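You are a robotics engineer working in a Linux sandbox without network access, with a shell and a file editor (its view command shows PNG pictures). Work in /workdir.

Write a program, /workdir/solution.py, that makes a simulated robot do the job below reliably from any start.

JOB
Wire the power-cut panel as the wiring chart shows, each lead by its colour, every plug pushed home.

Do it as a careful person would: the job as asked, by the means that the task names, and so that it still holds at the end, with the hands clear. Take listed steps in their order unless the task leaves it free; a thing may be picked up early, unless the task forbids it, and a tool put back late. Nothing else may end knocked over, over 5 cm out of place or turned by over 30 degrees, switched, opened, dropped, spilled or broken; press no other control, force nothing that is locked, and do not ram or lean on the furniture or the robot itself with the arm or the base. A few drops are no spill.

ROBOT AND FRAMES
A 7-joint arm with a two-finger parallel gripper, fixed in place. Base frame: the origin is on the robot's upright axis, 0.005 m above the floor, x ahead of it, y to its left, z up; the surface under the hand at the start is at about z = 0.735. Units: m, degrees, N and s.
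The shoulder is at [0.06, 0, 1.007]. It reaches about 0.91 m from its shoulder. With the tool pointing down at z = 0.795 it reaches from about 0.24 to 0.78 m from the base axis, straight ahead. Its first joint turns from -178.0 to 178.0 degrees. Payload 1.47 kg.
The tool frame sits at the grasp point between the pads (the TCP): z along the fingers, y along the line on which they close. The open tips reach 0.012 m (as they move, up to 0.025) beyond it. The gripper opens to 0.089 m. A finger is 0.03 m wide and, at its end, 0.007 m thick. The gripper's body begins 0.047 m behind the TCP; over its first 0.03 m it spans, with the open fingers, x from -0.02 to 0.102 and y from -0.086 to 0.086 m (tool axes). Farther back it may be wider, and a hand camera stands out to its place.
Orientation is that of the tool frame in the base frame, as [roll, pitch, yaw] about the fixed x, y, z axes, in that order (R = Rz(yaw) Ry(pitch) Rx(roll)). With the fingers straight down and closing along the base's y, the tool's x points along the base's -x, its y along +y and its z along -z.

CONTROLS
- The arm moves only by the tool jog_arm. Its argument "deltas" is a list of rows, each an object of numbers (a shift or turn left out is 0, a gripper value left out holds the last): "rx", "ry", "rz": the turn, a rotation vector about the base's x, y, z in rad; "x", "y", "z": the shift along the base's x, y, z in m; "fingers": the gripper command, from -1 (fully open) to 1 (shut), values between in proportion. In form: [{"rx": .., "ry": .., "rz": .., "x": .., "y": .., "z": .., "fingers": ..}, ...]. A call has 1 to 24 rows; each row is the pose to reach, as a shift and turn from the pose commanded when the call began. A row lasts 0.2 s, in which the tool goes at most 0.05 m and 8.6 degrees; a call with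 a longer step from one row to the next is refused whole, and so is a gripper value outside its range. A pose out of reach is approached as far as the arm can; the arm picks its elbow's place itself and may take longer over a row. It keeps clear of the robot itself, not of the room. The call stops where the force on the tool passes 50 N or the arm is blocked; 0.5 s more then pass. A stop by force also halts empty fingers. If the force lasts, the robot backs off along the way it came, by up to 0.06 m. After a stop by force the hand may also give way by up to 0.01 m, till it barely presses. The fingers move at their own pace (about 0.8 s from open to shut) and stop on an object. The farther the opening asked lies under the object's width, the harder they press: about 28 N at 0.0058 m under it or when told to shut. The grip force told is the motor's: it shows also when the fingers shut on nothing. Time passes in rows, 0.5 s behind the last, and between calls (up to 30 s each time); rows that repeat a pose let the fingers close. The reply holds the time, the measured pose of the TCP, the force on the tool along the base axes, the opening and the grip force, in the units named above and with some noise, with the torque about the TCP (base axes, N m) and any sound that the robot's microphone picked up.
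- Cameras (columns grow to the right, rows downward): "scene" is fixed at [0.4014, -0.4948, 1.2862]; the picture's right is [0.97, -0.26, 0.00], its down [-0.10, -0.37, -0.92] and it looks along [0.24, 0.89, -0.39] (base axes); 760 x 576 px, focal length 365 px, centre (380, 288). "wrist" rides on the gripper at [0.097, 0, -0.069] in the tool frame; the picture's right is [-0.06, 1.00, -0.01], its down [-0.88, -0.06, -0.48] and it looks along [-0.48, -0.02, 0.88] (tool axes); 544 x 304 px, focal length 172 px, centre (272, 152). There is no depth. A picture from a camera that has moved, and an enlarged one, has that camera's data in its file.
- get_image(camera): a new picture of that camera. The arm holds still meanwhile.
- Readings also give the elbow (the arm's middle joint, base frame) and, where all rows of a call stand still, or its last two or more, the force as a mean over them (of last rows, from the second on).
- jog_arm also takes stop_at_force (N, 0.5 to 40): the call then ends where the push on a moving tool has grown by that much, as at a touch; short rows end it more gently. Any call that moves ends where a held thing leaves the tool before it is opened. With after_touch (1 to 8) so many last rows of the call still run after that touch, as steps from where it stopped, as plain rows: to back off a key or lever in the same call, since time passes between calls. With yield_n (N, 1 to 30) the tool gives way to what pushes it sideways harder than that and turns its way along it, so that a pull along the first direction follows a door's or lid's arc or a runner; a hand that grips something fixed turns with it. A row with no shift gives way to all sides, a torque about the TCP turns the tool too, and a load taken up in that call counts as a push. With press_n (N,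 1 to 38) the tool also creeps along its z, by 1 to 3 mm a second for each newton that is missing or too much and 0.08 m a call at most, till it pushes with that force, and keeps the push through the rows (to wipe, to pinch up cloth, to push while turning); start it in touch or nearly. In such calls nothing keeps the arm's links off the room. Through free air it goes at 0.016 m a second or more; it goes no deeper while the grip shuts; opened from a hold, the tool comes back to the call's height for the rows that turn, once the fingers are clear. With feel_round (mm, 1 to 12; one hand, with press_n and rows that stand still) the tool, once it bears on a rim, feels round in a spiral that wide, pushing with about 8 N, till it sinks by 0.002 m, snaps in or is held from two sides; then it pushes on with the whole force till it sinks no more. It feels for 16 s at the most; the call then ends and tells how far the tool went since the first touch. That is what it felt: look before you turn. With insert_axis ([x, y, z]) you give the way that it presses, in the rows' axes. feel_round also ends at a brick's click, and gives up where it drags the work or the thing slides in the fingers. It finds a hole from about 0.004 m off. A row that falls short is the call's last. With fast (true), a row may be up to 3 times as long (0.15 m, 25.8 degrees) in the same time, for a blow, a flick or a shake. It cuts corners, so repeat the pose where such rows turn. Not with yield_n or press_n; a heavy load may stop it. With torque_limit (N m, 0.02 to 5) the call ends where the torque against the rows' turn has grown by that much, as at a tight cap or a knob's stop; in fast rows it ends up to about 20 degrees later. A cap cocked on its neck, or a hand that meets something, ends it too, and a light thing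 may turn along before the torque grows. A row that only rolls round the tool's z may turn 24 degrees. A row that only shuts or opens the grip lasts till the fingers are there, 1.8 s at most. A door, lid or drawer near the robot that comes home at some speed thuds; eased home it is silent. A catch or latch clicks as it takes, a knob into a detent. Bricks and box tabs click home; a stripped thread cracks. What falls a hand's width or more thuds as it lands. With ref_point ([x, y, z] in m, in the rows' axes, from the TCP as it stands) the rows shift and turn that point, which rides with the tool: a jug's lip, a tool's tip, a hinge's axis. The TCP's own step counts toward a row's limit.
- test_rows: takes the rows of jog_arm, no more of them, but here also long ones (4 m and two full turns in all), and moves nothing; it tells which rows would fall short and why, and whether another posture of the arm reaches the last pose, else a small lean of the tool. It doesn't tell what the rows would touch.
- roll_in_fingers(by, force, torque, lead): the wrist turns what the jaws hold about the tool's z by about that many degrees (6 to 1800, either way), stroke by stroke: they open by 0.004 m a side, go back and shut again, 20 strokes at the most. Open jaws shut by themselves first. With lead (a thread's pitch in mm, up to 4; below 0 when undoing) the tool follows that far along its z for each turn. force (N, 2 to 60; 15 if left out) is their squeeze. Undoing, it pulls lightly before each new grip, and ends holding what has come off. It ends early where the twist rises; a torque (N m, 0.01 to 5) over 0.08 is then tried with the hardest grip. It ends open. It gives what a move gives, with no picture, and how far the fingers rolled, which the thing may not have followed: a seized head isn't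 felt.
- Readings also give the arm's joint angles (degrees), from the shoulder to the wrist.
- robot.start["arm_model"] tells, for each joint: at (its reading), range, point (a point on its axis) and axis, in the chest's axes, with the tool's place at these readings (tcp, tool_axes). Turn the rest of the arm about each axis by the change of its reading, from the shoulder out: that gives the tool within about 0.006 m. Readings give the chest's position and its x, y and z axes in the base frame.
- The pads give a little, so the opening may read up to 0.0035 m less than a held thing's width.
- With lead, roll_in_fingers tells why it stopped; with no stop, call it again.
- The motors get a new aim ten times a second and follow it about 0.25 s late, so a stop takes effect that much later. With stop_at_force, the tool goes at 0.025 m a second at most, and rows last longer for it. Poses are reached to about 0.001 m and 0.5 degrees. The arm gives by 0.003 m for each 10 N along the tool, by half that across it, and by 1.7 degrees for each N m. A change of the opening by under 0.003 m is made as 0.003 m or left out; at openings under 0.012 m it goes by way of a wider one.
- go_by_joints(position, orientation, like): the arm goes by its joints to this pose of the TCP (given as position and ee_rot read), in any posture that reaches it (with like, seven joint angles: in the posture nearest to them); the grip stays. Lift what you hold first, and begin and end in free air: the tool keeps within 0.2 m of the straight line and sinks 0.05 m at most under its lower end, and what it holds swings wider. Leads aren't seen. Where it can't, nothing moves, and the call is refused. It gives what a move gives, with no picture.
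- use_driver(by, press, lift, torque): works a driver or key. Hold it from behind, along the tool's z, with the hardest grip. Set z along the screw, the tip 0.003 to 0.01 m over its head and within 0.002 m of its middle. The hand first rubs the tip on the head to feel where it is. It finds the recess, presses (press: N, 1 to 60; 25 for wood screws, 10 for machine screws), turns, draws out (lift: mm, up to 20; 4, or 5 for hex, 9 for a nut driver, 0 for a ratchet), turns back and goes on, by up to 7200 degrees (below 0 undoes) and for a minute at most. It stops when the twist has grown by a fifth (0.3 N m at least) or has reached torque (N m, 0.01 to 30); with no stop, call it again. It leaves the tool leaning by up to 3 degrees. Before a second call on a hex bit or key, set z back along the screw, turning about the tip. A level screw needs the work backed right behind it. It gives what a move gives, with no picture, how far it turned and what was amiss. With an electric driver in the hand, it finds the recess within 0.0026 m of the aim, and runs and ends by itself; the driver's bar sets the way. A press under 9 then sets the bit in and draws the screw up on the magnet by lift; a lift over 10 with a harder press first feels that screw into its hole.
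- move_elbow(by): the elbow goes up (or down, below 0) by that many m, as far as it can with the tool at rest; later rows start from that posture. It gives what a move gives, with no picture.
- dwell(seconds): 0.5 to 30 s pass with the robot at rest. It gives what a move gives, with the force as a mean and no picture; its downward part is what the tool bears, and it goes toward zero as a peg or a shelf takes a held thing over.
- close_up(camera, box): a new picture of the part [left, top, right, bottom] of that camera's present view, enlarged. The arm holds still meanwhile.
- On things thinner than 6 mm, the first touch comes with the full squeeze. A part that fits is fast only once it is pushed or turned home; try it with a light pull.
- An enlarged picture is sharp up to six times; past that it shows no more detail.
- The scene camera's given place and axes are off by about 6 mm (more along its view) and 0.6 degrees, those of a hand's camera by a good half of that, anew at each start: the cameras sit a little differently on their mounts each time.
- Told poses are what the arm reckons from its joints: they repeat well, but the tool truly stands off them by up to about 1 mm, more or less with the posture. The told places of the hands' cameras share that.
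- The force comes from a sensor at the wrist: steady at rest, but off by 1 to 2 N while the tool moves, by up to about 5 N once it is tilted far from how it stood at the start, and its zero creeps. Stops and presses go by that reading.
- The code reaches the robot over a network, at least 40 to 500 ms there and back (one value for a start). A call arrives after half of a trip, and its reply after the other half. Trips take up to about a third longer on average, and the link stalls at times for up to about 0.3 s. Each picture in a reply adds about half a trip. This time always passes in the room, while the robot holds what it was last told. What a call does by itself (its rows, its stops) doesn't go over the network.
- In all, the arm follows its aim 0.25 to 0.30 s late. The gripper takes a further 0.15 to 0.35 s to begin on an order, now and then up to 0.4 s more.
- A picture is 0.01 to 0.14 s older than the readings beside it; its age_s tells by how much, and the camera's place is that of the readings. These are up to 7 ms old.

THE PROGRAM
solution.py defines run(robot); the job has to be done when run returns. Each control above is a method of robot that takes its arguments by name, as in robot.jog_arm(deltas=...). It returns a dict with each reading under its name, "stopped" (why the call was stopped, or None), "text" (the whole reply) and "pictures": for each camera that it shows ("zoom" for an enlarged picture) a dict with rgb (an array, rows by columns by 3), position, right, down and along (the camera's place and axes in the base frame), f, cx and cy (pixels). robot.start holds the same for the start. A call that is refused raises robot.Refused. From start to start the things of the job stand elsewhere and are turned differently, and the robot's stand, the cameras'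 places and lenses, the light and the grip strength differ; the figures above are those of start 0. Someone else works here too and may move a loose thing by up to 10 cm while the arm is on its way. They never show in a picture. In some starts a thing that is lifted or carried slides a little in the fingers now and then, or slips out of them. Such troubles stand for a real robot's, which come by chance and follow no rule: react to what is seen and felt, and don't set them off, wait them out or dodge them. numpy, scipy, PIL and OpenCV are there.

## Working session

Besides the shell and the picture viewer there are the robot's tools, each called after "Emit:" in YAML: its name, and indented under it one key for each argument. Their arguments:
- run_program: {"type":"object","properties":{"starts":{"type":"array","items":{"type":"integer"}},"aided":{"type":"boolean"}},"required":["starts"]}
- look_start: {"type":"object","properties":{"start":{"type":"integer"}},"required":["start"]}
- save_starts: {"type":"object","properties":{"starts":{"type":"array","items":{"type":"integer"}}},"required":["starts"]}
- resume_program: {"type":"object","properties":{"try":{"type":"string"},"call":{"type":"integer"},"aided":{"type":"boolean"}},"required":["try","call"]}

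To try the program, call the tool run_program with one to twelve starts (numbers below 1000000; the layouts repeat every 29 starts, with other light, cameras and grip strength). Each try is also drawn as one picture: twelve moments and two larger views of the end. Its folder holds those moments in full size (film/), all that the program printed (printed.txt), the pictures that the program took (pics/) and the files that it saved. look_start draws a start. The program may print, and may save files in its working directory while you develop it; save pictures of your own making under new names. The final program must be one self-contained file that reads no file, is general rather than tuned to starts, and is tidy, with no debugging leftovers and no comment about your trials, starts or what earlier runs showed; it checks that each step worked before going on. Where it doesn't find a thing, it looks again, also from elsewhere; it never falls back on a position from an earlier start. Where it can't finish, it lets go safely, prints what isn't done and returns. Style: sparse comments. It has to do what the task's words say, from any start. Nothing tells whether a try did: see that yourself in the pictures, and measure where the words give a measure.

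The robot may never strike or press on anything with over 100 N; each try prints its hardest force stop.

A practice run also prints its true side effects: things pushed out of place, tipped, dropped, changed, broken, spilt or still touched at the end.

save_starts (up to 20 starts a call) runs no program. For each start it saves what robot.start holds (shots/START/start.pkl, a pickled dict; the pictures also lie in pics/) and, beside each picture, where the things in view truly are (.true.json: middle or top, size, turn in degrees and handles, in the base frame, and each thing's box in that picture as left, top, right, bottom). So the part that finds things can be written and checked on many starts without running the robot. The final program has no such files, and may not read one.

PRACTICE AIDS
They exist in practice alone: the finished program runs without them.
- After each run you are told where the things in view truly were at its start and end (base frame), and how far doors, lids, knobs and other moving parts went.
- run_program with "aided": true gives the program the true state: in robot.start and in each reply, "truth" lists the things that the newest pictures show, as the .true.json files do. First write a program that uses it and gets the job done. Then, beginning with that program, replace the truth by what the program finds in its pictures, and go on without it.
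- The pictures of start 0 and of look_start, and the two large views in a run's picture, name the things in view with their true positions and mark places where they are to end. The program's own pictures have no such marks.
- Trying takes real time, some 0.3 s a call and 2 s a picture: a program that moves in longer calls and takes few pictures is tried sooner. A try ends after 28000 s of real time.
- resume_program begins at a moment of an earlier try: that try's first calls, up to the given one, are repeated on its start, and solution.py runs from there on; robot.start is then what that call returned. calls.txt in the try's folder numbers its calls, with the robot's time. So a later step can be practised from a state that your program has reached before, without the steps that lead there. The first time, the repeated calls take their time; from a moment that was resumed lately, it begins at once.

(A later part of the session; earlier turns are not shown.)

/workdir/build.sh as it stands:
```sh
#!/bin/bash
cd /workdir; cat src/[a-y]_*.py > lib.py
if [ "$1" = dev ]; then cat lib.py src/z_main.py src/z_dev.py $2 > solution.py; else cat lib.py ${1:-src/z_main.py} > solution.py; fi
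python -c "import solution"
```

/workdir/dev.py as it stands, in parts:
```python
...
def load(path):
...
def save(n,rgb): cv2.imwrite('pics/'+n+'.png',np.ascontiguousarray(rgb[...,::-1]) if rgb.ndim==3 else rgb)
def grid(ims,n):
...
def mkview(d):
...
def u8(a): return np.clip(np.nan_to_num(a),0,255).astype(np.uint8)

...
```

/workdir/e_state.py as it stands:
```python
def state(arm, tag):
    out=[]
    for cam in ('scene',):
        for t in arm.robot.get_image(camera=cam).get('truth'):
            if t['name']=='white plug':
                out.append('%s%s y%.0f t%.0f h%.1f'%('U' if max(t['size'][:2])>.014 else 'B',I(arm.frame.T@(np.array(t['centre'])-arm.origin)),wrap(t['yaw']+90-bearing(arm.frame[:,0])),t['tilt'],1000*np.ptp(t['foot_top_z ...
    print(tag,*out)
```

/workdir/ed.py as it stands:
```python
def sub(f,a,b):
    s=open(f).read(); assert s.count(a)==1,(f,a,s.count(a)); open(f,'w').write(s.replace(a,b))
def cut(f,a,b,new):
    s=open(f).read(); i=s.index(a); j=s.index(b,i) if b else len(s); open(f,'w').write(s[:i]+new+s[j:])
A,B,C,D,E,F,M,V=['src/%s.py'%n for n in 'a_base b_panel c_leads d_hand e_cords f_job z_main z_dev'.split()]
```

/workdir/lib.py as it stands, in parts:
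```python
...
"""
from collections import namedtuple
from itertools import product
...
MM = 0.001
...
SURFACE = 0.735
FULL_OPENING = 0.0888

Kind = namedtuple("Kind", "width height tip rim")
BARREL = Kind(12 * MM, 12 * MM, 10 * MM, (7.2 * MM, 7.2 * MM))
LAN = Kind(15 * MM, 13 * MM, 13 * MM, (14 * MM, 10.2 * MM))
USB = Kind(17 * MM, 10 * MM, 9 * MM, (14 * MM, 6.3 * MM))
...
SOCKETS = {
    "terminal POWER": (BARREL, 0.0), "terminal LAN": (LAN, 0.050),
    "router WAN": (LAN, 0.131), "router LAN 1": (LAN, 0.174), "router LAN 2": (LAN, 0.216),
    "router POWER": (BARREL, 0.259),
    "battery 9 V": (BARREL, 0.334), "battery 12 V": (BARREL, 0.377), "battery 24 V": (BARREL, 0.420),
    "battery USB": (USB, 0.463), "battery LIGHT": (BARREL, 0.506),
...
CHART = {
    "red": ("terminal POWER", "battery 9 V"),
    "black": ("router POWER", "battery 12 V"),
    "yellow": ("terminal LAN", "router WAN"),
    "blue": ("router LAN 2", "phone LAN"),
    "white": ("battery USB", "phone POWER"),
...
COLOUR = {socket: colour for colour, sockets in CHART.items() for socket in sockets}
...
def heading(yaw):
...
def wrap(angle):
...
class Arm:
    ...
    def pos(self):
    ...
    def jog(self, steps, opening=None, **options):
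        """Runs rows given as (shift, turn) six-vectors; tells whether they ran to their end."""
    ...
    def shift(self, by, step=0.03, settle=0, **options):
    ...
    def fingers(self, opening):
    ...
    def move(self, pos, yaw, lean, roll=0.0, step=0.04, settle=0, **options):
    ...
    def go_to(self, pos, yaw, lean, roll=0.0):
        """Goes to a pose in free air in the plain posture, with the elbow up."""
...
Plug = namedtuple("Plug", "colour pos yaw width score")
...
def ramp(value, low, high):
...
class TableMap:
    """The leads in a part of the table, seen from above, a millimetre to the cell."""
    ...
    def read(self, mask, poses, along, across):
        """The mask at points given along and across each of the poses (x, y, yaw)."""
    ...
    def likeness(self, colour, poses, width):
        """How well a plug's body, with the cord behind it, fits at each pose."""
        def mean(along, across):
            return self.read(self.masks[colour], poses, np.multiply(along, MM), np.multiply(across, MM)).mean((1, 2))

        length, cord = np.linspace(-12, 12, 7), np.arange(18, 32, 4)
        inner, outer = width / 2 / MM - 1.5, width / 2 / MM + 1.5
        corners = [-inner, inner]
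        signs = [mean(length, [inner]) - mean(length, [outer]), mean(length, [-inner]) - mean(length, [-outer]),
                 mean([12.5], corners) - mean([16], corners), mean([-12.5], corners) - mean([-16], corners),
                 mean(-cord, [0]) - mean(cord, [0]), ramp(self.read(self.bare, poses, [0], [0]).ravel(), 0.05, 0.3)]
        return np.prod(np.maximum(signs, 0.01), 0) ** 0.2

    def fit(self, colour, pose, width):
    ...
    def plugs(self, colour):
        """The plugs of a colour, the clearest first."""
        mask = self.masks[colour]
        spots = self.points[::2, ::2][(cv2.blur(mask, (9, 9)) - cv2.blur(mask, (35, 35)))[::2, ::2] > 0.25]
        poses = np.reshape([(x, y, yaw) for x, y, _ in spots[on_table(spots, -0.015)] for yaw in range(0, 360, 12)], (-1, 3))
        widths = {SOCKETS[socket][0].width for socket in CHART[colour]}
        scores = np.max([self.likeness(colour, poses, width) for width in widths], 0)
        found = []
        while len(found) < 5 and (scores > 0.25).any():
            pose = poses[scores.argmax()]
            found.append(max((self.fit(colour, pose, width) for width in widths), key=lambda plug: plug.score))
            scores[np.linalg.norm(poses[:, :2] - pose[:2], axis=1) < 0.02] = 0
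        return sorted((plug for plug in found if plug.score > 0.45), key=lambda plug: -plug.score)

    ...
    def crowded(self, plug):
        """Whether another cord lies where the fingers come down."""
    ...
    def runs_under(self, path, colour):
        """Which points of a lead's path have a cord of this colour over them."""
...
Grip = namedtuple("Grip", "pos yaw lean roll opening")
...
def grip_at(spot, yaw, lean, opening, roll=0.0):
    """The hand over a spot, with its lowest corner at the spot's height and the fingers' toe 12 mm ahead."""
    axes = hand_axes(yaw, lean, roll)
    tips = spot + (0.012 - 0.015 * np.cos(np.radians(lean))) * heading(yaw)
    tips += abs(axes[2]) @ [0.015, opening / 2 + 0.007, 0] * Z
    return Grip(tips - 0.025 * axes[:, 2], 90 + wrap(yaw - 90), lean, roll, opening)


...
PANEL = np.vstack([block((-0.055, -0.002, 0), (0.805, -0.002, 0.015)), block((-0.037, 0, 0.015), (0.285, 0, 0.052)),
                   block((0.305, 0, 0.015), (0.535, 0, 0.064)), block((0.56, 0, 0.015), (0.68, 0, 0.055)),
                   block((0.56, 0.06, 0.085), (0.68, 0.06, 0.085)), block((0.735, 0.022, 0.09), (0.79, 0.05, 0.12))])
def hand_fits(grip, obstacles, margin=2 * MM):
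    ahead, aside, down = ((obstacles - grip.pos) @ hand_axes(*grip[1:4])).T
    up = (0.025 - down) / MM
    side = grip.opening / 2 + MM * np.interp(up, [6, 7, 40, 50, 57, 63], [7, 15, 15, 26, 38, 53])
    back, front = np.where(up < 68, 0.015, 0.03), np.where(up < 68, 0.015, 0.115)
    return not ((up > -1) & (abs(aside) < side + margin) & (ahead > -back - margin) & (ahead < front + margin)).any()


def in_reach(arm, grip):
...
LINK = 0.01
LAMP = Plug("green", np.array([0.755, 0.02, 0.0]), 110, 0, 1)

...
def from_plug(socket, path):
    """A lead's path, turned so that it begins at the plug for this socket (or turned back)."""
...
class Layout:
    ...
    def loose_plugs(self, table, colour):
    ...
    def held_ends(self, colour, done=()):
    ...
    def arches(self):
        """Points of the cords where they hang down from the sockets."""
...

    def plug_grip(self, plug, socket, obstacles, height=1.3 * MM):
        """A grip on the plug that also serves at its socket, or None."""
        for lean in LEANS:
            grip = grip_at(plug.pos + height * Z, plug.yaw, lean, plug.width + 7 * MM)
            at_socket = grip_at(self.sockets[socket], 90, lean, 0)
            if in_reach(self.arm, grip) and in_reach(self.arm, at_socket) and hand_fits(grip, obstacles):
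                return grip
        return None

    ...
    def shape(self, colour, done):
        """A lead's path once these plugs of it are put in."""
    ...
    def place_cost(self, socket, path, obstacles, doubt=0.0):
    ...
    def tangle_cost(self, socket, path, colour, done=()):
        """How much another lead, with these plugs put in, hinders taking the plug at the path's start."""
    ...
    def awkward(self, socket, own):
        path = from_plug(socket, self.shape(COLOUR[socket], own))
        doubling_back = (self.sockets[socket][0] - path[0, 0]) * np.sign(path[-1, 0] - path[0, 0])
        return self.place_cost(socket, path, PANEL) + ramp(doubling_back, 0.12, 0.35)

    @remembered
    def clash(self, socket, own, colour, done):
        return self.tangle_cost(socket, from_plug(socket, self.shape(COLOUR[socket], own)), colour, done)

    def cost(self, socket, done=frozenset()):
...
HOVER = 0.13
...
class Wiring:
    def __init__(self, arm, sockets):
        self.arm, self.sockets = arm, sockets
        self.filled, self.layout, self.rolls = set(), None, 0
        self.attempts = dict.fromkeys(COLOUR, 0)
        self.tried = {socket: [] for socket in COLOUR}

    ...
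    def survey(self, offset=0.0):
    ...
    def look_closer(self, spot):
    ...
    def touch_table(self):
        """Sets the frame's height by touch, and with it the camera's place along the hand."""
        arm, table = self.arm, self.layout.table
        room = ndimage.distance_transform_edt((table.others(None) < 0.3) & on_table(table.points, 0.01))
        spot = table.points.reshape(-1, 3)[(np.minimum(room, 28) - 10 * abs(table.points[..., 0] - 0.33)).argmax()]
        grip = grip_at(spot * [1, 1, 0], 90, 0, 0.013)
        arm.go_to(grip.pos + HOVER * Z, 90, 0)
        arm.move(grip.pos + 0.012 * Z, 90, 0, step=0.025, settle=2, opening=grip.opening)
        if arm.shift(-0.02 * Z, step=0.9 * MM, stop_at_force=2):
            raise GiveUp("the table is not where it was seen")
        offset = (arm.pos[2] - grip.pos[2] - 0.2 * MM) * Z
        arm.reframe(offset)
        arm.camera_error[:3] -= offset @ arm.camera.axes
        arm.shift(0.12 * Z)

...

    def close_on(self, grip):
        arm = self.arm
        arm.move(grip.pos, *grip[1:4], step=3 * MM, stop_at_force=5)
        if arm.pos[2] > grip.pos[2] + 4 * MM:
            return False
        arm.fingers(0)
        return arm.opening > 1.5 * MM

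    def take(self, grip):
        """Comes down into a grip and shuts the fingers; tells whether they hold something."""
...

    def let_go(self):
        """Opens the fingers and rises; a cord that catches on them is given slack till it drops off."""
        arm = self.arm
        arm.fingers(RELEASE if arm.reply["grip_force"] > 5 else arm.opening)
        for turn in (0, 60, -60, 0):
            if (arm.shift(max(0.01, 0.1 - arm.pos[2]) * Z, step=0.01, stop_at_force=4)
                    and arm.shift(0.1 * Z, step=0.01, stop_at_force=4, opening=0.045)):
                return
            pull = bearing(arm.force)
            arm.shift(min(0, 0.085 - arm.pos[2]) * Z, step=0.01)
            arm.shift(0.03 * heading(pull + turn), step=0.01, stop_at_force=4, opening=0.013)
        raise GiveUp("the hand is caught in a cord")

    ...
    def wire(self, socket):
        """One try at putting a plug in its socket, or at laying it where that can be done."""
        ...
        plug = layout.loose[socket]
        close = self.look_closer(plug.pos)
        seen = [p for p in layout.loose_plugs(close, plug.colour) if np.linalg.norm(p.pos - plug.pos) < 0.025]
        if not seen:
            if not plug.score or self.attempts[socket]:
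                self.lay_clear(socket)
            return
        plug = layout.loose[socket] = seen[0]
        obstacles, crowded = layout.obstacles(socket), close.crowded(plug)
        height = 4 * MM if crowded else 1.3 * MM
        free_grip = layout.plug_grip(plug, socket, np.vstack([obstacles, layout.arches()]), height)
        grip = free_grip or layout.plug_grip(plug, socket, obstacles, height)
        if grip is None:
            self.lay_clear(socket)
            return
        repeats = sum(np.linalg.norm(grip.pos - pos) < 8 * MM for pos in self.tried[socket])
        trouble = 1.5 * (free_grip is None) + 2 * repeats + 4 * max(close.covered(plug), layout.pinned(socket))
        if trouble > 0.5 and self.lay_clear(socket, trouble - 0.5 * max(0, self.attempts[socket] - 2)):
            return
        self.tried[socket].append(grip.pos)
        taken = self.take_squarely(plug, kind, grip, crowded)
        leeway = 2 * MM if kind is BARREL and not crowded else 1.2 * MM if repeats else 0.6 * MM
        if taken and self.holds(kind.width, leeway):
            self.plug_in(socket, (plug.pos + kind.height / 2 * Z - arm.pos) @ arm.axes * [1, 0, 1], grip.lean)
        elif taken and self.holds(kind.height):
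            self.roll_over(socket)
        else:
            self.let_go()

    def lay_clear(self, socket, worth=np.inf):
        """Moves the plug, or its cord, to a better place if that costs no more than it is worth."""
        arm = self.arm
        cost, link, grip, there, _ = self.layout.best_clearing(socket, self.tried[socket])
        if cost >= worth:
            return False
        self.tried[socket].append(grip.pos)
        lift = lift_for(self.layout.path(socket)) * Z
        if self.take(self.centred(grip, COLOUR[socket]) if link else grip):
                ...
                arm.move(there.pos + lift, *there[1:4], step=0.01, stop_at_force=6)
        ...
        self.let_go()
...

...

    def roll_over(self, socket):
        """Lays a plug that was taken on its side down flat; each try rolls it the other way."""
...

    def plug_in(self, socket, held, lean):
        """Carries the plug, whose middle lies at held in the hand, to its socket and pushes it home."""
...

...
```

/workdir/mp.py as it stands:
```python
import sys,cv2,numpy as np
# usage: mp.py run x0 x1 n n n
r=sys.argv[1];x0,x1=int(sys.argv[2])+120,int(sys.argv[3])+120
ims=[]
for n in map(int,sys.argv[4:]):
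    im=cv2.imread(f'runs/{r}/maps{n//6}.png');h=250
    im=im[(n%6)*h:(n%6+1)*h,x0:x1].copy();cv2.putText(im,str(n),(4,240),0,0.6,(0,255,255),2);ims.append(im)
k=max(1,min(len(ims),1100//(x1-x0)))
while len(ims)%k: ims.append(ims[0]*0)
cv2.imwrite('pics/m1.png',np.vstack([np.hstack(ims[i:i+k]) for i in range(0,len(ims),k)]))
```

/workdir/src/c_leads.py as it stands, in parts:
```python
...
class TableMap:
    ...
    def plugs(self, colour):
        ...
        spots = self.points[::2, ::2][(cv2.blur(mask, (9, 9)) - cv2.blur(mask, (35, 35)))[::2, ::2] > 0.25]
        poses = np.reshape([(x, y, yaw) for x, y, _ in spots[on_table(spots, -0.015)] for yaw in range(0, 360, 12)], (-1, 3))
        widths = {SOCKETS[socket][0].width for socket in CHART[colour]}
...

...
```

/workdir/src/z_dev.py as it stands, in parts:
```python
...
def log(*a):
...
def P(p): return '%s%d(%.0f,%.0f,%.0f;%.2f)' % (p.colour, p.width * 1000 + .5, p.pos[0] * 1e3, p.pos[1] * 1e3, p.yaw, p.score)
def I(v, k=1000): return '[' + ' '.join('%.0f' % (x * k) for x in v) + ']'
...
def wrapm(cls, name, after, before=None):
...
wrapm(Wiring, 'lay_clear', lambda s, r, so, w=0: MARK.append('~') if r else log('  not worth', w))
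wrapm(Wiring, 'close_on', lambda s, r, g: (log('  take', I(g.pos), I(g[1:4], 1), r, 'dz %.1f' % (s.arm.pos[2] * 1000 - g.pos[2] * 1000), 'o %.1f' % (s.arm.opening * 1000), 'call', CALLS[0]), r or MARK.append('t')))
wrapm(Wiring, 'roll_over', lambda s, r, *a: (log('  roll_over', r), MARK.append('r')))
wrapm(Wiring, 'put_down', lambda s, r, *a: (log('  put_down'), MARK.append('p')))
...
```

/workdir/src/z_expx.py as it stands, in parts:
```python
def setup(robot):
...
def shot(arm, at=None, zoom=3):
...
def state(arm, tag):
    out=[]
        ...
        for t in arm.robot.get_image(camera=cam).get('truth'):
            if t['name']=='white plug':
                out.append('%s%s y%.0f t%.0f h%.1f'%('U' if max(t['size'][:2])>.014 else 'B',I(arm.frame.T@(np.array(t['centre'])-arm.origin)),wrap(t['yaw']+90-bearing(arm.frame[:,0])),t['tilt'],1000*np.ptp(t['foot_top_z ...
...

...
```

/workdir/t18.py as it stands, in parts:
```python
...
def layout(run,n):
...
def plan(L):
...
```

View /workdir/runs/026_start22/v.png

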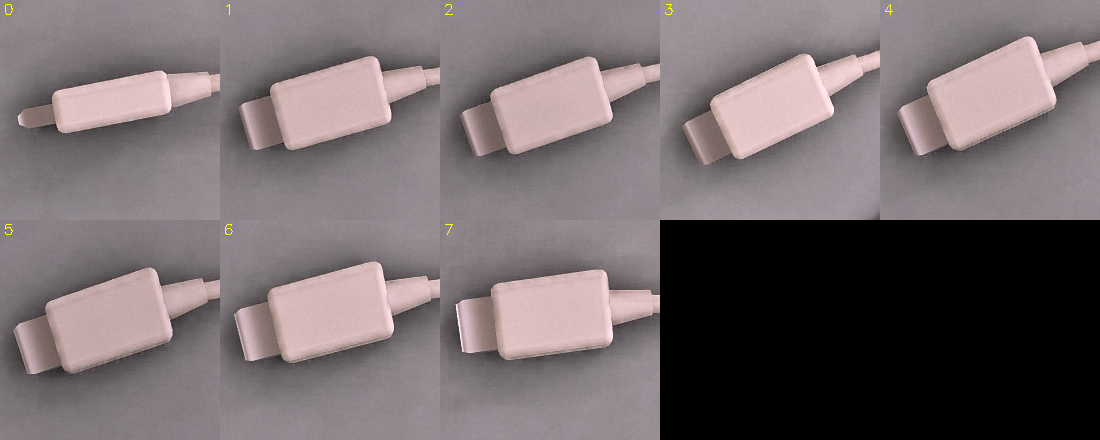

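```bash
cd /workdir && cat >> e_state.py <<'EOF'
def topple(arm, plug, way, h=13):
    g = grip_at(plug.pos + h * MM * Z, plug.yaw, 0, 0.0)
    side = way*heading(plug.yaw+90)
    arm.go_to(g.pos-0.028*side+0.06*Z, *g[1:4]); arm.fingers(0)
    arm.move(g.pos-0.028*side, *g[1:4], step=4*MM, stop_at_force=4)
    arm.shift(0.035*side, step=2*MM, stop_at_force=6)
    arm.shift(0.1*Z); state(arm,'topple %d'%way)
def stand(arm, job, plug, way, h, roll):
    grip = grip_at(plug.pos + h * MM * Z, plug.yaw, 0, 0.024)
    job.take(grip); o=arm.opening
    arm.shift(0.02*Z)
    g = grip_at(plug.pos + MM * Z, plug.yaw, 0, o+4*MM, -way*roll)
    arm.move(g.pos+0.015*Z, *g[1:4], step=0.01, stop_at_force=6)
    arm.move(g.pos, *g[1:4], step=2*MM, stop_at_force=3); dz=arm.pos[2]-g.pos[2]
    arm.fingers(g.opening); state(arm,'open o%.1f dz%.1f'%(o*1000,dz*1000))
    arm.shift(0.03*way*heading(g.yaw+90)+4*MM*Z, step=5*MM, stop_at_force=6)
    job.let_go(); state(arm,'stand %d'%way)
EOF
(cat e_state.py; cat <<'EOF'
def _run(robot):
    arm, job = setup(robot)
    job.filled={'terminal POWER','battery 9 V','battery 12 V','terminal LAN','router WAN','battery LIGHT'}
    def find():
        job.survey(); p=job.layout.loose['battery USB']
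        return job.layout.loose_plugs(job.look_closer(p.pos),'white')[0]
    for i in range(2):
        topple(arm, find(), -1)
    find(); job.wire('battery USB'); state(arm,'wired')
    if 'battery USB' in job.filled: return
    for i in range(3):
        p=find(); print(P(p))
        if p.width>.015: stand(arm, job, p, 1 if p.yaw>90 else -1, 4, 60)
        else: topple(arm,p,1 if p.yaw>90 else -1)
EOF
) > e7.py; python mkexp.py 023_start22 e7.py && ./build.sh dev src/z_expx.py
```

```text
(no output)
```

Emit:
resume_program:
  try: "023_start22"
  call: 244
  aided: true

```text
start 22: the program ran to its end; ended at 682 s after 106 calls; force stops 0; side effects: none; picture: runs/027_start22/film.png
truly, at the start (base frame, m): red lead middle [0.482, 0.175, 0.747]; red plug middle [0.355, 0.41, 0.751], turned 26.0 degrees; red plug middle [0.614, -0.057, 0.75], turned -150.0 degrees; black lead middle [0.344, 0.403, 0.747]; black plug middle [0.248, 0.533, 0.75], turned 37.0 degrees; black plug middle [0.441, 0.274, 0.75], turned -146.0 degrees; yellow lead middle [0.283, 0.363, 0.747]; yellow plug middle [0.212, 0.497, 0.751], turned 37.0 degrees; yellow plug middle [0.383, 0.253, 0.751], turned -121.0 degrees; blue lead middle [0.353, 0.188, 0.747]; blue plug middle [0.187, 0.435, 0.751], turned 20.0 degrees; blue plug middle [0.554, -0.011, 0.751], turned -165.0 degrees; white lead middle [0.565, 0.049, 0.75]; white plug middle [0.455, 0.125, 0.75], turned 65.0 degrees; white plug middle [0.657, -0.052, 0.75], turned -142.0 degrees; green lead middle [0.62, 0.04, 0.748]
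truly, at the end (base frame, m): red lead middle [0.269, 0.36, 0.757]; red plug middle [0.248, 0.565, 0.778], turned -50.0 degrees; red plug middle [0.46, 0.307, 0.777], turned -51.0 degrees; black lead middle [0.351, 0.311, 0.761]; black plug middle [0.219, 0.402, 0.751], turned 59.0 degrees; black plug middle [0.487, 0.274, 0.778], turned -51.0 degrees; yellow lead middle [0.259, 0.432, 0.763]; blue lead middle [0.334, 0.18, 0.743]; blue plug middle [0.186, 0.432, 0.751], turned 6.0 degrees; blue plug middle [0.554, -0.013, 0.751], turned -150.0 degrees; white lead middle [0.419, 0.149, 0.75]; white plug middle [0.327, 0.244, 0.754], turned 114.0 degrees; white plug middle [0.528, 0.066, 0.75], turned 154.0 degrees; green lead middle [0.613, 0.033, 0.755]; green plug middle [0.569, 0.175, 0.778], turned -50.0 degrees
topple -1 U[383 -106 9] y-158 t90 h17.0 B[656 -100 8] y6 t90 h16.0
topple -1 U[384 -85 9] y-164 t90 h17.0 B[656 -100 8] y6 t90 h16.0
wired U[335 -113 10] y-67 t90 h19.0 B[570 -115 6] y106 t89 h13.0
white12(336,-111,111;0.67)
topple 1 U[315 -121 9] y-46 t90 h18.0 B[569 -114 6] y108 t89 h13.0
white12(316,-120,133;0.69)
topple 1 U[306 -134 9] y-39 t90 h18.0 B[564 -114 6] y-4 t90 h12.0
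white12(306,-133,141;0.68)
topple 1 U[298 -157 10] y-105 t96 h22.0 B[563 -115 6] y-65 t90 h12.0
whiLr
```

```bash
cd /workdir && awk '/^--- survey/{n=$3} /^wire/{printf "%s:%s ", n, $2}' runs/023_start21/log.txt; python mp.py 023_start21 430 880 0 6 7 8 11 13 14 15; (cat e_state.py; cat <<'EOF'
def _run(robot):
    arm, job = setup(robot)
    state(arm,'start')
    pos=np.array([.58,-.075,0])
    for i in range(4):
        p=min(job.look_closer(pos).plugs('white'),key=lambda p:np.linalg.norm(p.pos-pos)); print(P(p)); pos=p.pos; shot(arm,pos,2.5)
        if p.width>.015: stand(arm, job, p, 1 if p.yaw>90 else -1, 4, 60)
        else: topple(arm,p,1 if p.yaw>90 else -1)
EOF
) > e7.py; python mkexp.py 023_start21 e7.py && ./build.sh dev src/z_expx.py
```

```text
0:yelL 1:yelR 2:redL 3:blaR 4:blaR 5:redR 6:greL 7:blaL 8:whiL 9:blaL 10:bluL 11:whiL 12:whiL 13:whiR 14:bluR 15:whiL 
```

View /workdir/pics/m1.png

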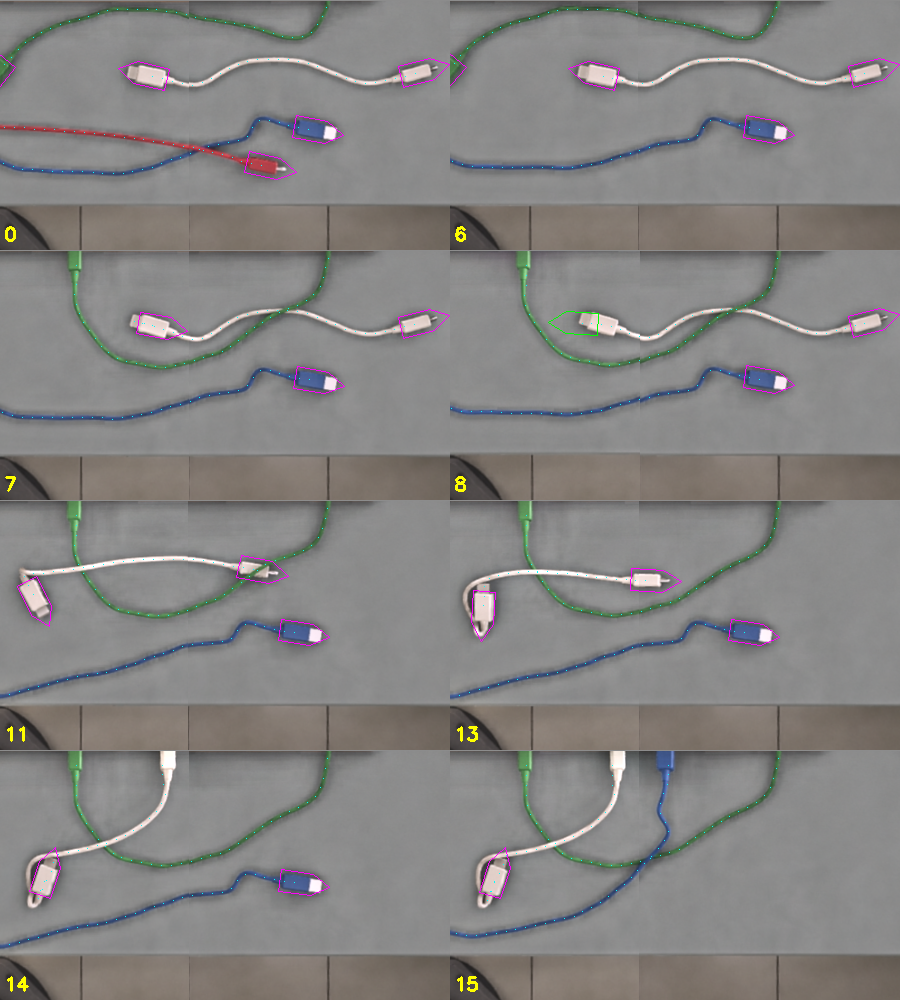

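```bash
cd /workdir && cat > tb.py <<'EOF'
from t18 import *
d=pickle.load(open('runs/023_start21/data.pkl','rb'))
ims=[];ms=[]
def add(T,spot):
    c=((spot-T.corner)[:2]*1000).astype(float)
    cr=lambda a:cv2.resize(cv2.getRectSubPix(a,(110,110),tuple(c))[::-1],None,fx=2,fy=2)
    ims.append(cr(np.clip(np.exp(T.contrast)*140,0,255).astype(np.uint8)));ms.append(cr(dev.u8(np.dstack([T.masks['white']*255]*3))))
    print([(np.round(p.pos[:2]*1000),round(p.yaw),p.width,round(p.score,2)) for p in T.plugs('white')])
for n,spot,v in d['close']:
    if n in (8,12,15): add(TableMap([dev.mkview(v)],spot-.08,spot+.08),spot)
for n in (6,7): add(layout('023_start21',n).table,np.array([.58,-.075,0]))
dev.save('m1',dev.grid(ims+ms,5))
EOF
python tb.py | sed 's/np.float64//g;s/array//g'
```

```text
[(([583., -76.]), -10, 0.017, (0.52))]
[(([ 452., -104.]), -65, 0.017, (0.66))]
[(([ 474., -130.]), 72, 0.017, (0.72))]
[(([846., -74.]), 14, 0.012, (0.88)), (([581., -76.]), 167, 0.017, (0.79))]
[(([846., -75.]), 14, 0.012, (0.88)), (([584., -76.]), -10, 0.017, (0.54))]
```

View /workdir/pics/m1.png

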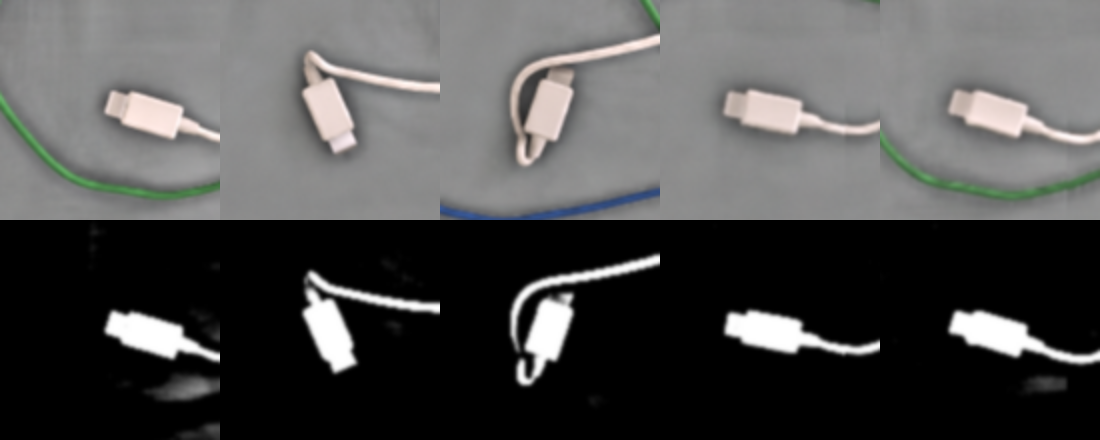

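```bash
cd /workdir && cp lib.py lib_old.py && cat > p.py <<'EOF'
from ed import *
cut(C,'        def mean(along, across):','        return np.prod(np.maximum(signs','''        def read(along, across):
            return self.read(self.masks[colour], poses, np.multiply(along, MM), np.multiply(across, MM))

        def mean(along, across):
            return read(along, across).mean((1, 2))

        def cord(end):
            return read(end * np.arange(18, 32, 4), [-1.5, 1.5]).max(2).mean(1) - mean([end * 19], [-5, 5]) / 2

        length, inner, outer = np.linspace(-12, 12, 7), width / 2 / MM - 1.5, width / 2 / MM + 1.5
        corners = [-inner, inner]
        signs = [mean(length, [inner]) - mean(length, [outer]), mean(length, [-inner]) - mean(length, [-outer]),
                 mean([12.5], corners) - mean([16], corners), mean([-12.5], corners) - mean([-16], corners),
                 cord(-1) - cord(1), ramp(self.read(self.bare, poses, [0], [0]).ravel(), 0.05, 0.3)]
''')
sub(C,'''            found.append(max((self.fit(colour, pose, width) for width in widths), key=lambda plug: plug.score))
''','''            fits = [self.fit(colour, pose + [0, 0, turn], width) for turn, width in product((0, 180), widths)]
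            found.append(max(fits, key=lambda plug: plug.score))
''')
EOF
python p.py && ./build.sh dev && cat > t23.py <<'EOF'
from t18 import *
import lib_old
ims=[];N=0;sc=[]
for f in sorted(glob.glob('runs/02[03]_*/data.pkl')):
    d=pickle.load(open(f,'rb'))
    items=[([dev.mkview(v)],s-.08,s+.08) for n,s,v in d['close']]+[([dev.mkview(v) for v in s['views']],(-0.12, -0.25), (0.91, 0)) for s in d['surveys'][:20:4]]
    for it in items:
        T=TableMap(*it);O=lib_old.TableMap.__new__(lib_old.TableMap);O.__dict__=T.__dict__
        for c in CHART:
            a,b=O.plugs(c),T.plugs(c);N+=len(b)
            same=lambda p,q:np.linalg.norm(p.pos-q.pos)<.004 and abs(wrap(p.yaw-q.yaw))<12
            sc+=[(p.score,q.score) for p in a for q in b if same(p,q)]
            for tag,u,v in (('old',a,b),('new',b,a)):
                for p in u:
                    if p.score>.52 and not any(same(p,q) for q in v) and (len(it[0])>1 or np.linalg.norm(p.pos[:2]-it[1][:2]-.08)<.04) and not(p.pos[1]>-.025 and abs(p.yaw%180-90)<30):
                        im=cv2.resize(cv2.getRectSubPix(np.clip(np.exp(T.contrast)*140,0,255).astype(np.uint8),(80,80),tuple(((p.pos-T.corner)[:2]*1000).astype(float)))[::-1],(110,110))
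                        cv2.arrowedLine(im,(55,55),tuple((55+30*heading(-p.yaw)[:2]).astype(int).tolist()),(255,0,255),1);cv2.putText(im,'%s %s %.2f'%(tag,c[:3],p.score),(0,10),0,.4,(255,255,0));ims.append(im)
print(N,len(ims),np.percentile(sc,[1,5,50],axis=0))
dev.save('m1',dev.grid(ims[:60],10))
EOF
time python t23.py
```

```text
911 7 [[0.4586 0.4611]
 [0.4822 0.4954]
 [0.8241 0.8185]]
real	2m16.776s
user	2m14.683s
sys	0m0.831s
```

View /workdir/pics/m1.png

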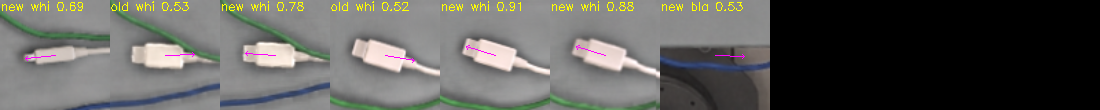

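```bash
cd /workdir && sed -i 's/spots\[on_table(spots, -0.015)\]/spots[on_table(spots, -0.005)]/' src/c_leads.py && sed -i "s/if t\['name'\]=='white plug':/if t['name']==WHO[0]+' plug':/; 1i WHO=['white']" e_state.py && (cat e_state.py; cat <<'EOF'
def _run(robot):
    arm, job = setup(robot); WHO[0]='blue'
    state(arm,'start')
    pos=np.array([.645,-.147,0])
    for act,way in (('s',1),('t',-1),('t',-1),('s',1),('t',1),('s',1),('s',1)):
        p=min(job.look_closer(pos).plugs('blue'),key=lambda p:np.linalg.norm(p.pos-pos)); pos=p.pos; shot(arm,pos,5)
        p=p._replace(yaw=p.yaw+180)
        if act=='s': stand(arm, job, p, way, 5, 60)
        else: topple(arm,p,way,12)
EOF
) > e7.py; python mkexp.py 023_start22 e7.py && ./build.sh dev src/z_expx.py
```

```text
(no output)
```

Emit:
resume_program:
  try: "023_start22"
  call: 244
  aided: true

```text
start 22: the program ran to its end; ended at 693 s after 96 calls; force stops 0; side effects: none; picture: runs/028_start22/film.png
truly, at the start (base frame, m): red lead middle [0.482, 0.175, 0.747]; red plug middle [0.355, 0.41, 0.751], turned 26.0 degrees; red plug middle [0.614, -0.057, 0.75], turned -150.0 degrees; black lead middle [0.344, 0.403, 0.747]; black plug middle [0.248, 0.533, 0.75], turned 37.0 degrees; black plug middle [0.441, 0.274, 0.75], turned -146.0 degrees; yellow lead middle [0.283, 0.363, 0.747]; yellow plug middle [0.212, 0.497, 0.751], turned 37.0 degrees; yellow plug middle [0.383, 0.253, 0.751], turned -121.0 degrees; blue lead middle [0.353, 0.188, 0.747]; blue plug middle [0.187, 0.435, 0.751], turned 20.0 degrees; blue plug middle [0.554, -0.011, 0.751], turned -165.0 degrees; white lead middle [0.565, 0.049, 0.75]; white plug middle [0.455, 0.125, 0.75], turned 65.0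 degrees; white plug middle [0.657, -0.052, 0.75], turned -142.0 degrees; green lead middle [0.62, 0.04, 0.748]
truly, at the end (base frame, m): red lead middle [0.271, 0.358, 0.757]; red plug middle [0.248, 0.565, 0.779], turned -50.0 degrees; red plug middle [0.46, 0.307, 0.777], turned -51.0 degrees; black lead middle [0.351, 0.311, 0.761]; black plug middle [0.219, 0.402, 0.751], turned 59.0 degrees; yellow lead middle [0.259, 0.432, 0.763]; yellow plug middle [0.281, 0.528, 0.778], turned -50.0 degrees; yellow plug middle [0.332, 0.465, 0.778], turned -50.0 degrees; blue lead middle [0.339, 0.177, 0.744]; blue plug middle [0.187, 0.431, 0.751], turned 9.0 degrees; blue plug middle [0.576, -0.008, 0.751], turned -136.0 degrees; white lead middle [0.499, 0.099, 0.751]; white plug middle [0.599, 0.005, 0.75], turned -178.0 degrees; green lead middle [0.613, 0.034, 0.755]; rooibos sampler middle [0.749, -0.217, 0.753], turned 47.0 degrees
start U[65 -147 7] y150 t90 h13.0 U[642 -144 7] y-14 t90 h13.0
open o15.2 dz-0.2 U[65 -147 7] y150 t90 h13.0 U[646 -137 7] y-6 t90 h13.0
stand 1 U[65 -147 7] y150 t90 h13.0 U[646 -137 7] y-6 t90 h13.0
topple -1 U[65 -147 7] y150 t90 h13.0 U[646 -136 7] y-5 t90 h13.0
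topple -1 U[65 -147 7] y150 t90 h13.0 U[648 -125 7] y1 t90 h13.0
open o23.9 dz2.5 U[65 -147 7] y150 t90 h13.0 U[648 -125 8] y1 t90 h15.0
stand 1 U[65 -147 7] y150 t90 h13.0 U[648 -129 7] y-0 t90 h13.0
topple 1 U[65 -147 7] y150 t90 h13.0 U[649 -146 7] y-5 t90 h13.0
open o14.8 dz-0.1 U[65 -147 7] y150 t90 h13.0 U[652 -135 7] y-0 t90 h13.0
stand 1 U[65 -147 7] y150 t90 h13.0 U[652 -135 7] y-0 t90 h13.0
open o14.8 dz-0.2 U[65 -147 7] y150 t90 h13.0 U[651 -125 7] y5 t90 h13.0
stand 1 U[65 -147 7] y150 t90 h13.0 U[651 -125 7] y5 t90 h13.0
```

```bash
cd /workdir && cat >> e_state.py <<'EOF'
def tip(arm, plug, way, W, H):
    yaw = plug.yaw + 90*way; d = heading(yaw); inset=3.5*MM
    pivot = plug.pos + W/2*d
    hy = yaw if d[1]>0 else yaw+180
    p = pivot - inset*d + 0.015*d + (H+0.025)*Z
    arm.go_to(p+0.05*Z, hy, 0); arm.fingers(0); arm.move(p+6*MM*Z, hy, 0, step=5*MM, stop_at_force=4)
    arm.shift(-0.01*Z, step=0.9*MM, stop_at_force=2); dz=(arm.pos-p)[2]
    rows=[]
    for a in np.radians(np.arange(0,81,5)):
        c=(-inset*np.cos(a)+(H-MM)*np.sin(a))*d+(inset*np.sin(a)+(H-MM)*np.cos(a))*Z
        rows.append(np.r_[c+inset*d-H*Z,0,0,0])
    arm.jog(rows, stop_at_force=15); state(arm,'  tipped dz%.1f F%s'%(dz*1000,I(arm.force,1)))
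    arm.shift(6*MM*d,step=2*MM)
    arm.shift(0.1*Z,step=0.01); state(arm,'tip %d'%way)
EOF
(cat e_state.py; cat <<'EOF'
def _run(robot):
  arm, job = setup(robot)
  for c,pos,kind,ways in (('blue',np.array([.645,-.147,0]),LAN,(-1,-1,1,1)),('white',np.array([.386,-.127,0]),USB,(-1,-1,1,1))):
    WHO[0]=c; state(arm,'start')
    for way in ways:
        T=job.look_closer(pos); p=min(T.plugs(c),key=lambda p:np.linalg.norm(p.pos-pos))
        ps=[T.fit(c,np.r_[p.pos[:2],p.yaw],w) for w in (kind.width,kind.height)]; print([P(q) for q in ps]); p=max(ps,key=lambda p:p.score); pos=p.pos; shot(arm,pos,5)
        tip(arm,p,way,p.width,kind.width+kind.height-p.width)
EOF
) > e7.py; python mkexp.py 023_start22 e7.py && ./build.sh dev src/z_expx.py
```

```text
(no output)
```

Emit:
resume_program:
  try: "023_start22"
  call: 244
  aided: true

```text
start 22: the program ran to its end; ended at 661 s after 99 calls; force stops 0; side effects: none; picture: runs/029_start22/film.png
truly, at the start (base frame, m): red lead middle [0.482, 0.175, 0.747]; red plug middle [0.355, 0.41, 0.751], turned 26.0 degrees; red plug middle [0.614, -0.057, 0.75], turned -150.0 degrees; black lead middle [0.344, 0.403, 0.747]; black plug middle [0.248, 0.533, 0.75], turned 37.0 degrees; black plug middle [0.441, 0.274, 0.75], turned -146.0 degrees; yellow lead middle [0.283, 0.363, 0.747]; yellow plug middle [0.212, 0.497, 0.751], turned 37.0 degrees; yellow plug middle [0.383, 0.253, 0.751], turned -121.0 degrees; blue lead middle [0.353, 0.188, 0.747]; blue plug middle [0.187, 0.435, 0.751], turned 20.0 degrees; blue plug middle [0.554, -0.011, 0.751], turned -165.0 degrees; white lead middle [0.565, 0.049, 0.75]; white plug middle [0.455, 0.125, 0.75], turned 65.0 degrees; white plug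 middle [0.657, -0.052, 0.75], turned -142.0 degrees; green lead middle [0.62, 0.04, 0.748]
truly, at the end (base frame, m): red lead middle [0.271, 0.358, 0.757]; red plug middle [0.248, 0.565, 0.779], turned -50.0 degrees; red plug middle [0.46, 0.307, 0.777], turned -51.0 degrees; black lead middle [0.351, 0.311, 0.761]; black plug middle [0.219, 0.402, 0.751], turned 59.0 degrees; black plug middle [0.487, 0.274, 0.778], turned -51.0 degrees; yellow lead middle [0.259, 0.432, 0.763]; yellow plug middle [0.281, 0.528, 0.778], turned -50.0 degrees; blue lead middle [0.338, 0.179, 0.744]; blue plug middle [0.187, 0.431, 0.751], turned 9.0 degrees; blue plug middle [0.562, -0.013, 0.751], turned -148.0 degrees; white lead middle [0.509, 0.098, 0.751]; white plug middle [0.412, 0.195, 0.753], turned 120.0 degrees; white plug middle [0.61, 0.006, 0.75], turned -168.0 degrees; green lead middle [0.615, 0.036, 0.754]; green plug middle [0.569, 0.175, 0.778], turned -51.0 degrees
start U[65 -147 7] y150 t90 h13.0 U[642 -144 7] y-14 t90 h13.0
['blue15(640,-144,-12;0.91)', 'blue13(640,-144,-14;0.84)']
  tipped dz-0.6 F[-0 0 -0] U[65 -147 7] y150 t90 h13.0 U[642 -146 7] y-14 t90 h13.0
tip -1 U[65 -147 7] y150 t90 h13.0 U[642 -146 7] y-14 t90 h13.0
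['blue15(641,-144,-13;0.90)', 'blue13(641,-144,-13;0.85)']
  tipped dz-0.5 F[-0 0 -0] U[65 -147 7] y150 t90 h13.0 U[643 -148 7] y-14 t90 h13.0
tip -1 U[65 -147 7] y150 t90 h13.0 U[643 -148 7] y-14 t90 h13.0
['blue15(642,-147,-13;0.92)', 'blue13(642,-147,-13;0.83)']
  tipped dz-0.5 F[-1 1 3] U[65 -147 7] y150 t90 h13.0 U[645 -143 7] y-10 t90 h13.0
tip 1 U[65 -147 7] y150 t90 h13.0 U[645 -143 7] y-10 t90 h13.0
['blue15(644,-142,-12;0.91)', 'blue13(644,-142,-10;0.84)']
  tipped dz-0.5 F[-3 -6 12] U[65 -147 7] y150 t90 h13.0 U[646 -139 7] y-7 t90 h13.0
tip 1 U[65 -147 7] y150 t90 h13.0 U[646 -139 7] y-7 t90 h13.0
start U[391 -126 9] y-93 t90 h17.0 B[662 -87 6] y-48 t90 h12.0
['white17(392,-122,184;0.25)', 'white10(392,-126,190;0.77)']
  tipped dz-0.5 F[-0 0 -0] U[391 -122 9] y-89 t90 h17.0 B[662 -90 6] y-61 t90 h12.0
tip -1 U[391 -122 9] y-89 t90 h17.0 B[662 -90 6] y-61 t90 h12.0
['white17(391,-125,188;0.27)', 'white10(390,-121,185;0.80)']
  tipped dz-0.4 F[-1 0 0] U[391 -116 9] y-87 t90 h17.0 B[662 -90 6] y-60 t90 h12.0
tip -1 U[391 -116 9] y-87 t90 h17.0 B[662 -90 6] y-60 t90 h12.0
['white17(390,-112,176;0.25)', 'white10(390,-115,180;0.80)']
  tipped dz-0.3 F[-0 0 -0] U[390 -119 9] y-100 t90 h17.0 B[662 -89 6] y-41 t90 h12.0
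tip 1 U[390 -119 9] y-100 t90 h17.0 B[662 -89 6] y-41 t90 h12.0
['white17(390,-115,181;0.26)', 'white10(390,-118,184;0.81)']
  tipped dz-0.6 F[-0 0 -0] U[390 -123 9] y-99 t90 h17.0 B[662 -90 6] y-27 t90 h12.0
tip 1 U[390 -123 9] y-99 t90 h17.0 B[662 -90 6] y-27 t90 h12.0
```

```bash
cd /workdir && for r in runs/023_* runs/020_*; do awk -v r=${r#runs/} '/^--- survey/{if(k>1||odd)print r,n,w,s; n=$3;k=0;s="";odd=0;cl=0} /^wire/{w=$2} /^  clear/{cl=1} /not worth/{cl=0} /^  take/{k++; s=s" "$7" dz"$10" o"$12; if(!cl&&$8=="False")odd=1} /^  press/{s=s" "$2}' $r/log.txt; done; grep -h refused runs/023_*/log.txt | sort | uniq -c; grep -h 'posture\|short' runs/023_*/log.txt | wc -l;  grep -h '  !' runs/023_*/log.txt | sed 's/row [0-9]*://; s/\[.*//' | sort | uniq -c
```

```text
023_start21 11 whiL  0] dz2.7 o17.7 12] dz5.7 o2.9
020_start13 6 whiL  0] dz1.0 o18.5 0] dz0.2 o10.1
     19       refused go_by_joints it found no way there; nothing moved
1
      1       !  the force on the tool passed its limit at 50 N (the readings are from af 
      1       !  the force on the tool passed its limit at 51 N (the readings are from af 
     10       !  touch2 
      4       !  touch4 
      4       !  touch5 
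```

```bash
cd /workdir && grep -c refused runs/023_*/log.txt | tr '\n' ' '; cat > p.py <<'EOF'
from ed import *
cut(F,'    def close_on','    def let_go','''    def descend(self, grip):
        """Comes down to a pose, feeling its way; tells whether it got there."""
        arm = self.arm
        arm.go_to(grip.pos + HOVER * Z, *grip[1:4])
        if arm.move(grip.pos + 0.045 * Z, *grip[1:4], step=0.01, opening=grip.opening, stop_at_force=6):
            arm.move(grip.pos, *grip[1:4], step=3 * MM, stop_at_force=5)
        return arm.pos[2] < grip.pos[2] + 3 * MM

    def take(self, grip):
        """Comes down into a grip and shuts the fingers; gives the width of what they hold, or 0."""
        if not self.descend(grip):
            return 0
        self.arm.fingers(0)
        return self.arm.opening if self.arm.opening > 1.5 * MM else 0

''')
cut(F,'        obstacles, crowded = ','        if grip is None','''        obstacles, crowded = layout.obstacles(socket), close.crowded(plug)
        height, roll = 4 * MM if crowded else 1.3 * MM, (0, 0, 9, -9)[self.misgrips[socket] % 4]
        free_grip = layout.plug_grip(plug, socket, np.vstack([obstacles, layout.arches()]), height, roll)
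        grip = free_grip or layout.plug_grip(plug, socket, obstacles, height, roll)
''')
cut(F,'        taken = self.take_squarely','    def lay_clear','''        width = self.take(grip)
        # A grip that is too wide has a cord in it, or holds the plug tilted, which a round tip doesn't mind.
        leeway = 2 * MM if kind is BARREL and not crowded else 1.2 * MM if self.misgrips[socket] else 0.75 * MM
        if -0.7 * MM < width - kind.width < leeway:
            self.plug_in(socket, (plug.pos + kind.height / 2 * Z - arm.pos) @ arm.axes * [1, 0, 1], grip.lean)
            return
        self.let_go()
        if width > kind.width:
            self.misgrips[socket] += 1
        elif kind is not BARREL and width > kind.height - MM:
            self.topple(socket)

''')
cut(F,'    def roll_over','    def plug_in','''    def topple(self, socket):
        """Pushes a plug that lies on its side over by its upper edge; each try pushes the other way."""
        arm, plug, obstacles = self.arm, self.layout.loose[socket], self.layout.obstacles(socket)
        self.topples += 1
        way = heading(plug.yaw + 90) * (-1) ** self.topples
        middle = plug.pos + (SOCKETS[socket][0].width - 3.5 * MM + FINGERTIP) * Z
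        for turn, run_up in ((0, 0.024), (180, 0.024), (90, 0.032), (-90, 0.032)):
            start, end = (Grip(middle + (push - run_up) * way, 90 + wrap(plug.yaw + turn - 90), 0, 0, 0) for push in (0, 0.032))
            if all(in_reach(arm, pose) and hand_fits(pose, obstacles) for pose in (start, end)):
                if self.descend(start):
                    arm.shift(end.pos - start.pos, step=2 * MM, stop_at_force=6)
                arm.shift(0.15 * Z, step=0.01, stop_at_force=6)
                return

''')
sub(F,'self.filled, self.layout, self.rolls =','self.filled, self.layout, self.topples =')
sub(F,'''        self.attempts = dict.fromkeys(COLOUR, 0)
''','''        self.attempts, self.misgrips = Counter(), Counter()
''')
sub(A,'from collections import namedtuple','from collections import Counter, namedtuple')
sub(A,'''FULL_OPENING = 0.0888
''','''FULL_OPENING = 0.0888
FINGERTIP = 0.025
''')
sub(D,'tips - 0.025 * axes','tips - FINGERTIP * axes')
sub(D,'up = (0.025 - down)','up = (FINGERTIP - down)')
sub(E,'obstacles, height=1.3 * MM):','obstacles, height=1.3 * MM, roll=0):')
sub(E,'lean, plug.width + 7 * MM)','lean, plug.width + 7 * MM, roll)')
sub(F,'''        arm.move(grip.pos + 0.012 * Z, 90, 0, step=0.025, settle=2, opening=grip.opening)
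''','''        arm.move(grip.pos + 0.01 * Z, 90, 0, step=0.01, opening=grip.opening, stop_at_force=6)
''')
# order
sub(E,'''LAMP = Plug(''','''# The risk that a short lead with keyed plugs rolls over when another is drawn out from under it.
UPSET = {"white": 1.0, "yellow": 0.4}
LAMP = Plug(''')
sub(E,'''        return self.tangle_cost(socket, from_plug(socket, self.shape(COLOUR[socket], own)), colour, done)
''','''        upsets = not own and not any(self.held_ends(colour, done)) and self.table.runs_under(self.path(socket), colour).any()
        path = from_plug(socket, self.shape(COLOUR[socket], own))
        return self.tangle_cost(socket, path, colour, done) + upsets * UPSET.get(colour, 0)
''')
sub(E,'''        return self.place_cost(socket, path, PANEL) + ramp(doubling_back, 0.12, 0.35)
''','''        cost = self.place_cost(socket, path, PANEL) + ramp(doubling_back, 0.12, 0.35)
        if SOCKETS[socket][0] is BARREL and not own:
            # A round plug goes in at any twist, which then binds a keyed plug at the lead's other end.
            cost += sum(0.4 if plug.width == SOCKETS[other][0].width else 3 for other, plug in self.loose.items()
                        if plug.colour == COLOUR[socket] and SOCKETS[other][0] is not BARREL)
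        return cost
''')
sub(V,"wrapm(Wiring, 'close_on', lambda s, r, g: (log('  take', I(g.pos), I(g[1:4], 1), r,","wrapm(Wiring, 'take', lambda s, r, g: (log('  take', I(g.pos), I(g[1:4], 1), r > 0,")
sub(V,"wrapm(Wiring, 'roll_over', lambda s, r, *a: (log('  roll_over', r)","wrapm(Wiring, 'topple', lambda s, r, *a: (log('  topple')")
EOF
python p.py && ./build.sh dev && cat > t24.py <<'EOF'
from t18 import *
for r in sorted(glob.glob('runs/023*')):
    L=layout(r[5:],0);print(r[-2:],plan(L))
EOF
python t24.py; grep -B2 -A2 refused runs/023_start2[^2]/log.txt -h | grep -v '^  all' | cut -c1-100 | head -12
```

```text
runs/023_start18/log.txt:0 runs/023_start19/log.txt:0 runs/023_start20/log.txt:0 runs/023_start21/log.txt:0 runs/023_start22/log.txt:17 runs/023_start23/log.txt:1 runs/023_start24/log.txt:0 runs/023_start25/log.txt:0 runs/023_start26/log.txt:1 runs/023_start27/log.txt:0 runs/023_start28/log.txt:0 18 yelL redL yelR:1.1 blaR:1.1 blaL:3.5 whiL:0.9 redR:0.3 whiR:0.3 bluL:2.5 greL:0.3 bluR
19 whiR:0.5 greL:1.1 whiL:0.7 yelL:0.3 blaR yelR:0.3 blaL:1.4 bluL redL redR:0.4 bluR
20 whiR:1.8 blaL:0.5 redL yelL yelR:3.7 bluL:0.9 redR:3.6 blaR bluR greL whiL:0.3
21 yelL:0.3 yelR:1.6 blaL:3.7 greL whiL whiR:0.7 bluL redL redR blaR:1.2 bluR
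22 greL:1.0 blaL:1.5 yelL yelR:1.0 whiL:0.4 redL:1.4 whiR:0.4 bluR:0.4 bluL:0.9 redR:1.6 blaR:1.4
23 whiL whiR:0.3 bluR bluL:0.3 greL:2.3 yelL redL yelR:2.9 blaR blaL:5.0 redR
24 bluR blaL redL:1.0 yelL yelR:1.1 bluL:0.7 redR:1.7 whiR:0.5 greL:1.2 whiL:1.2 blaR
25 greL whiL whiR:0.8 blaL yelL yelR:1.4 bluR redL blaR bluL redR:0.4
26 greL:1.0 whiR:0.8 yelL yelR:0.5 blaR:1.1 whiL blaL:1.7 bluL:0.3 redL:1.7 bluR redR
27 whiR:1.3 greL:1.0 whiL:2.3 blaR yelL blaL yelR:3.7 bluL:1.5 redL:0.5 redR:1.1 bluR
28 blaL yelL redL yelR:3.2 bluL redR blaR whiL whiR:1.0 bluR greL
wire bluL blue15(79,-141,153;0.58) pinned 1.0
  clear 1.1 link 11 to [245 -170 26] 105 plug [221 -62 0]
      refused go_by_joints it found no way there; nothing moved
  take [185 -170 26] [175 0 0] True dz 0.2 o 3.2 call 231
--- survey 7 call 246 greL:4.2 redL:0.4 redR:0.7 bluL bluR
--
wire bluL blue15(226,-180,219;0.86) 
      refused go_by_joints it found no way there; nothing moved
  take [231 -177 31] [219 8 0] True dz 0.5 o 15.4 call 276
    push [-0.1  4.1 -0.4] [ 0.8 -3.5  0.9] False 7.7
```

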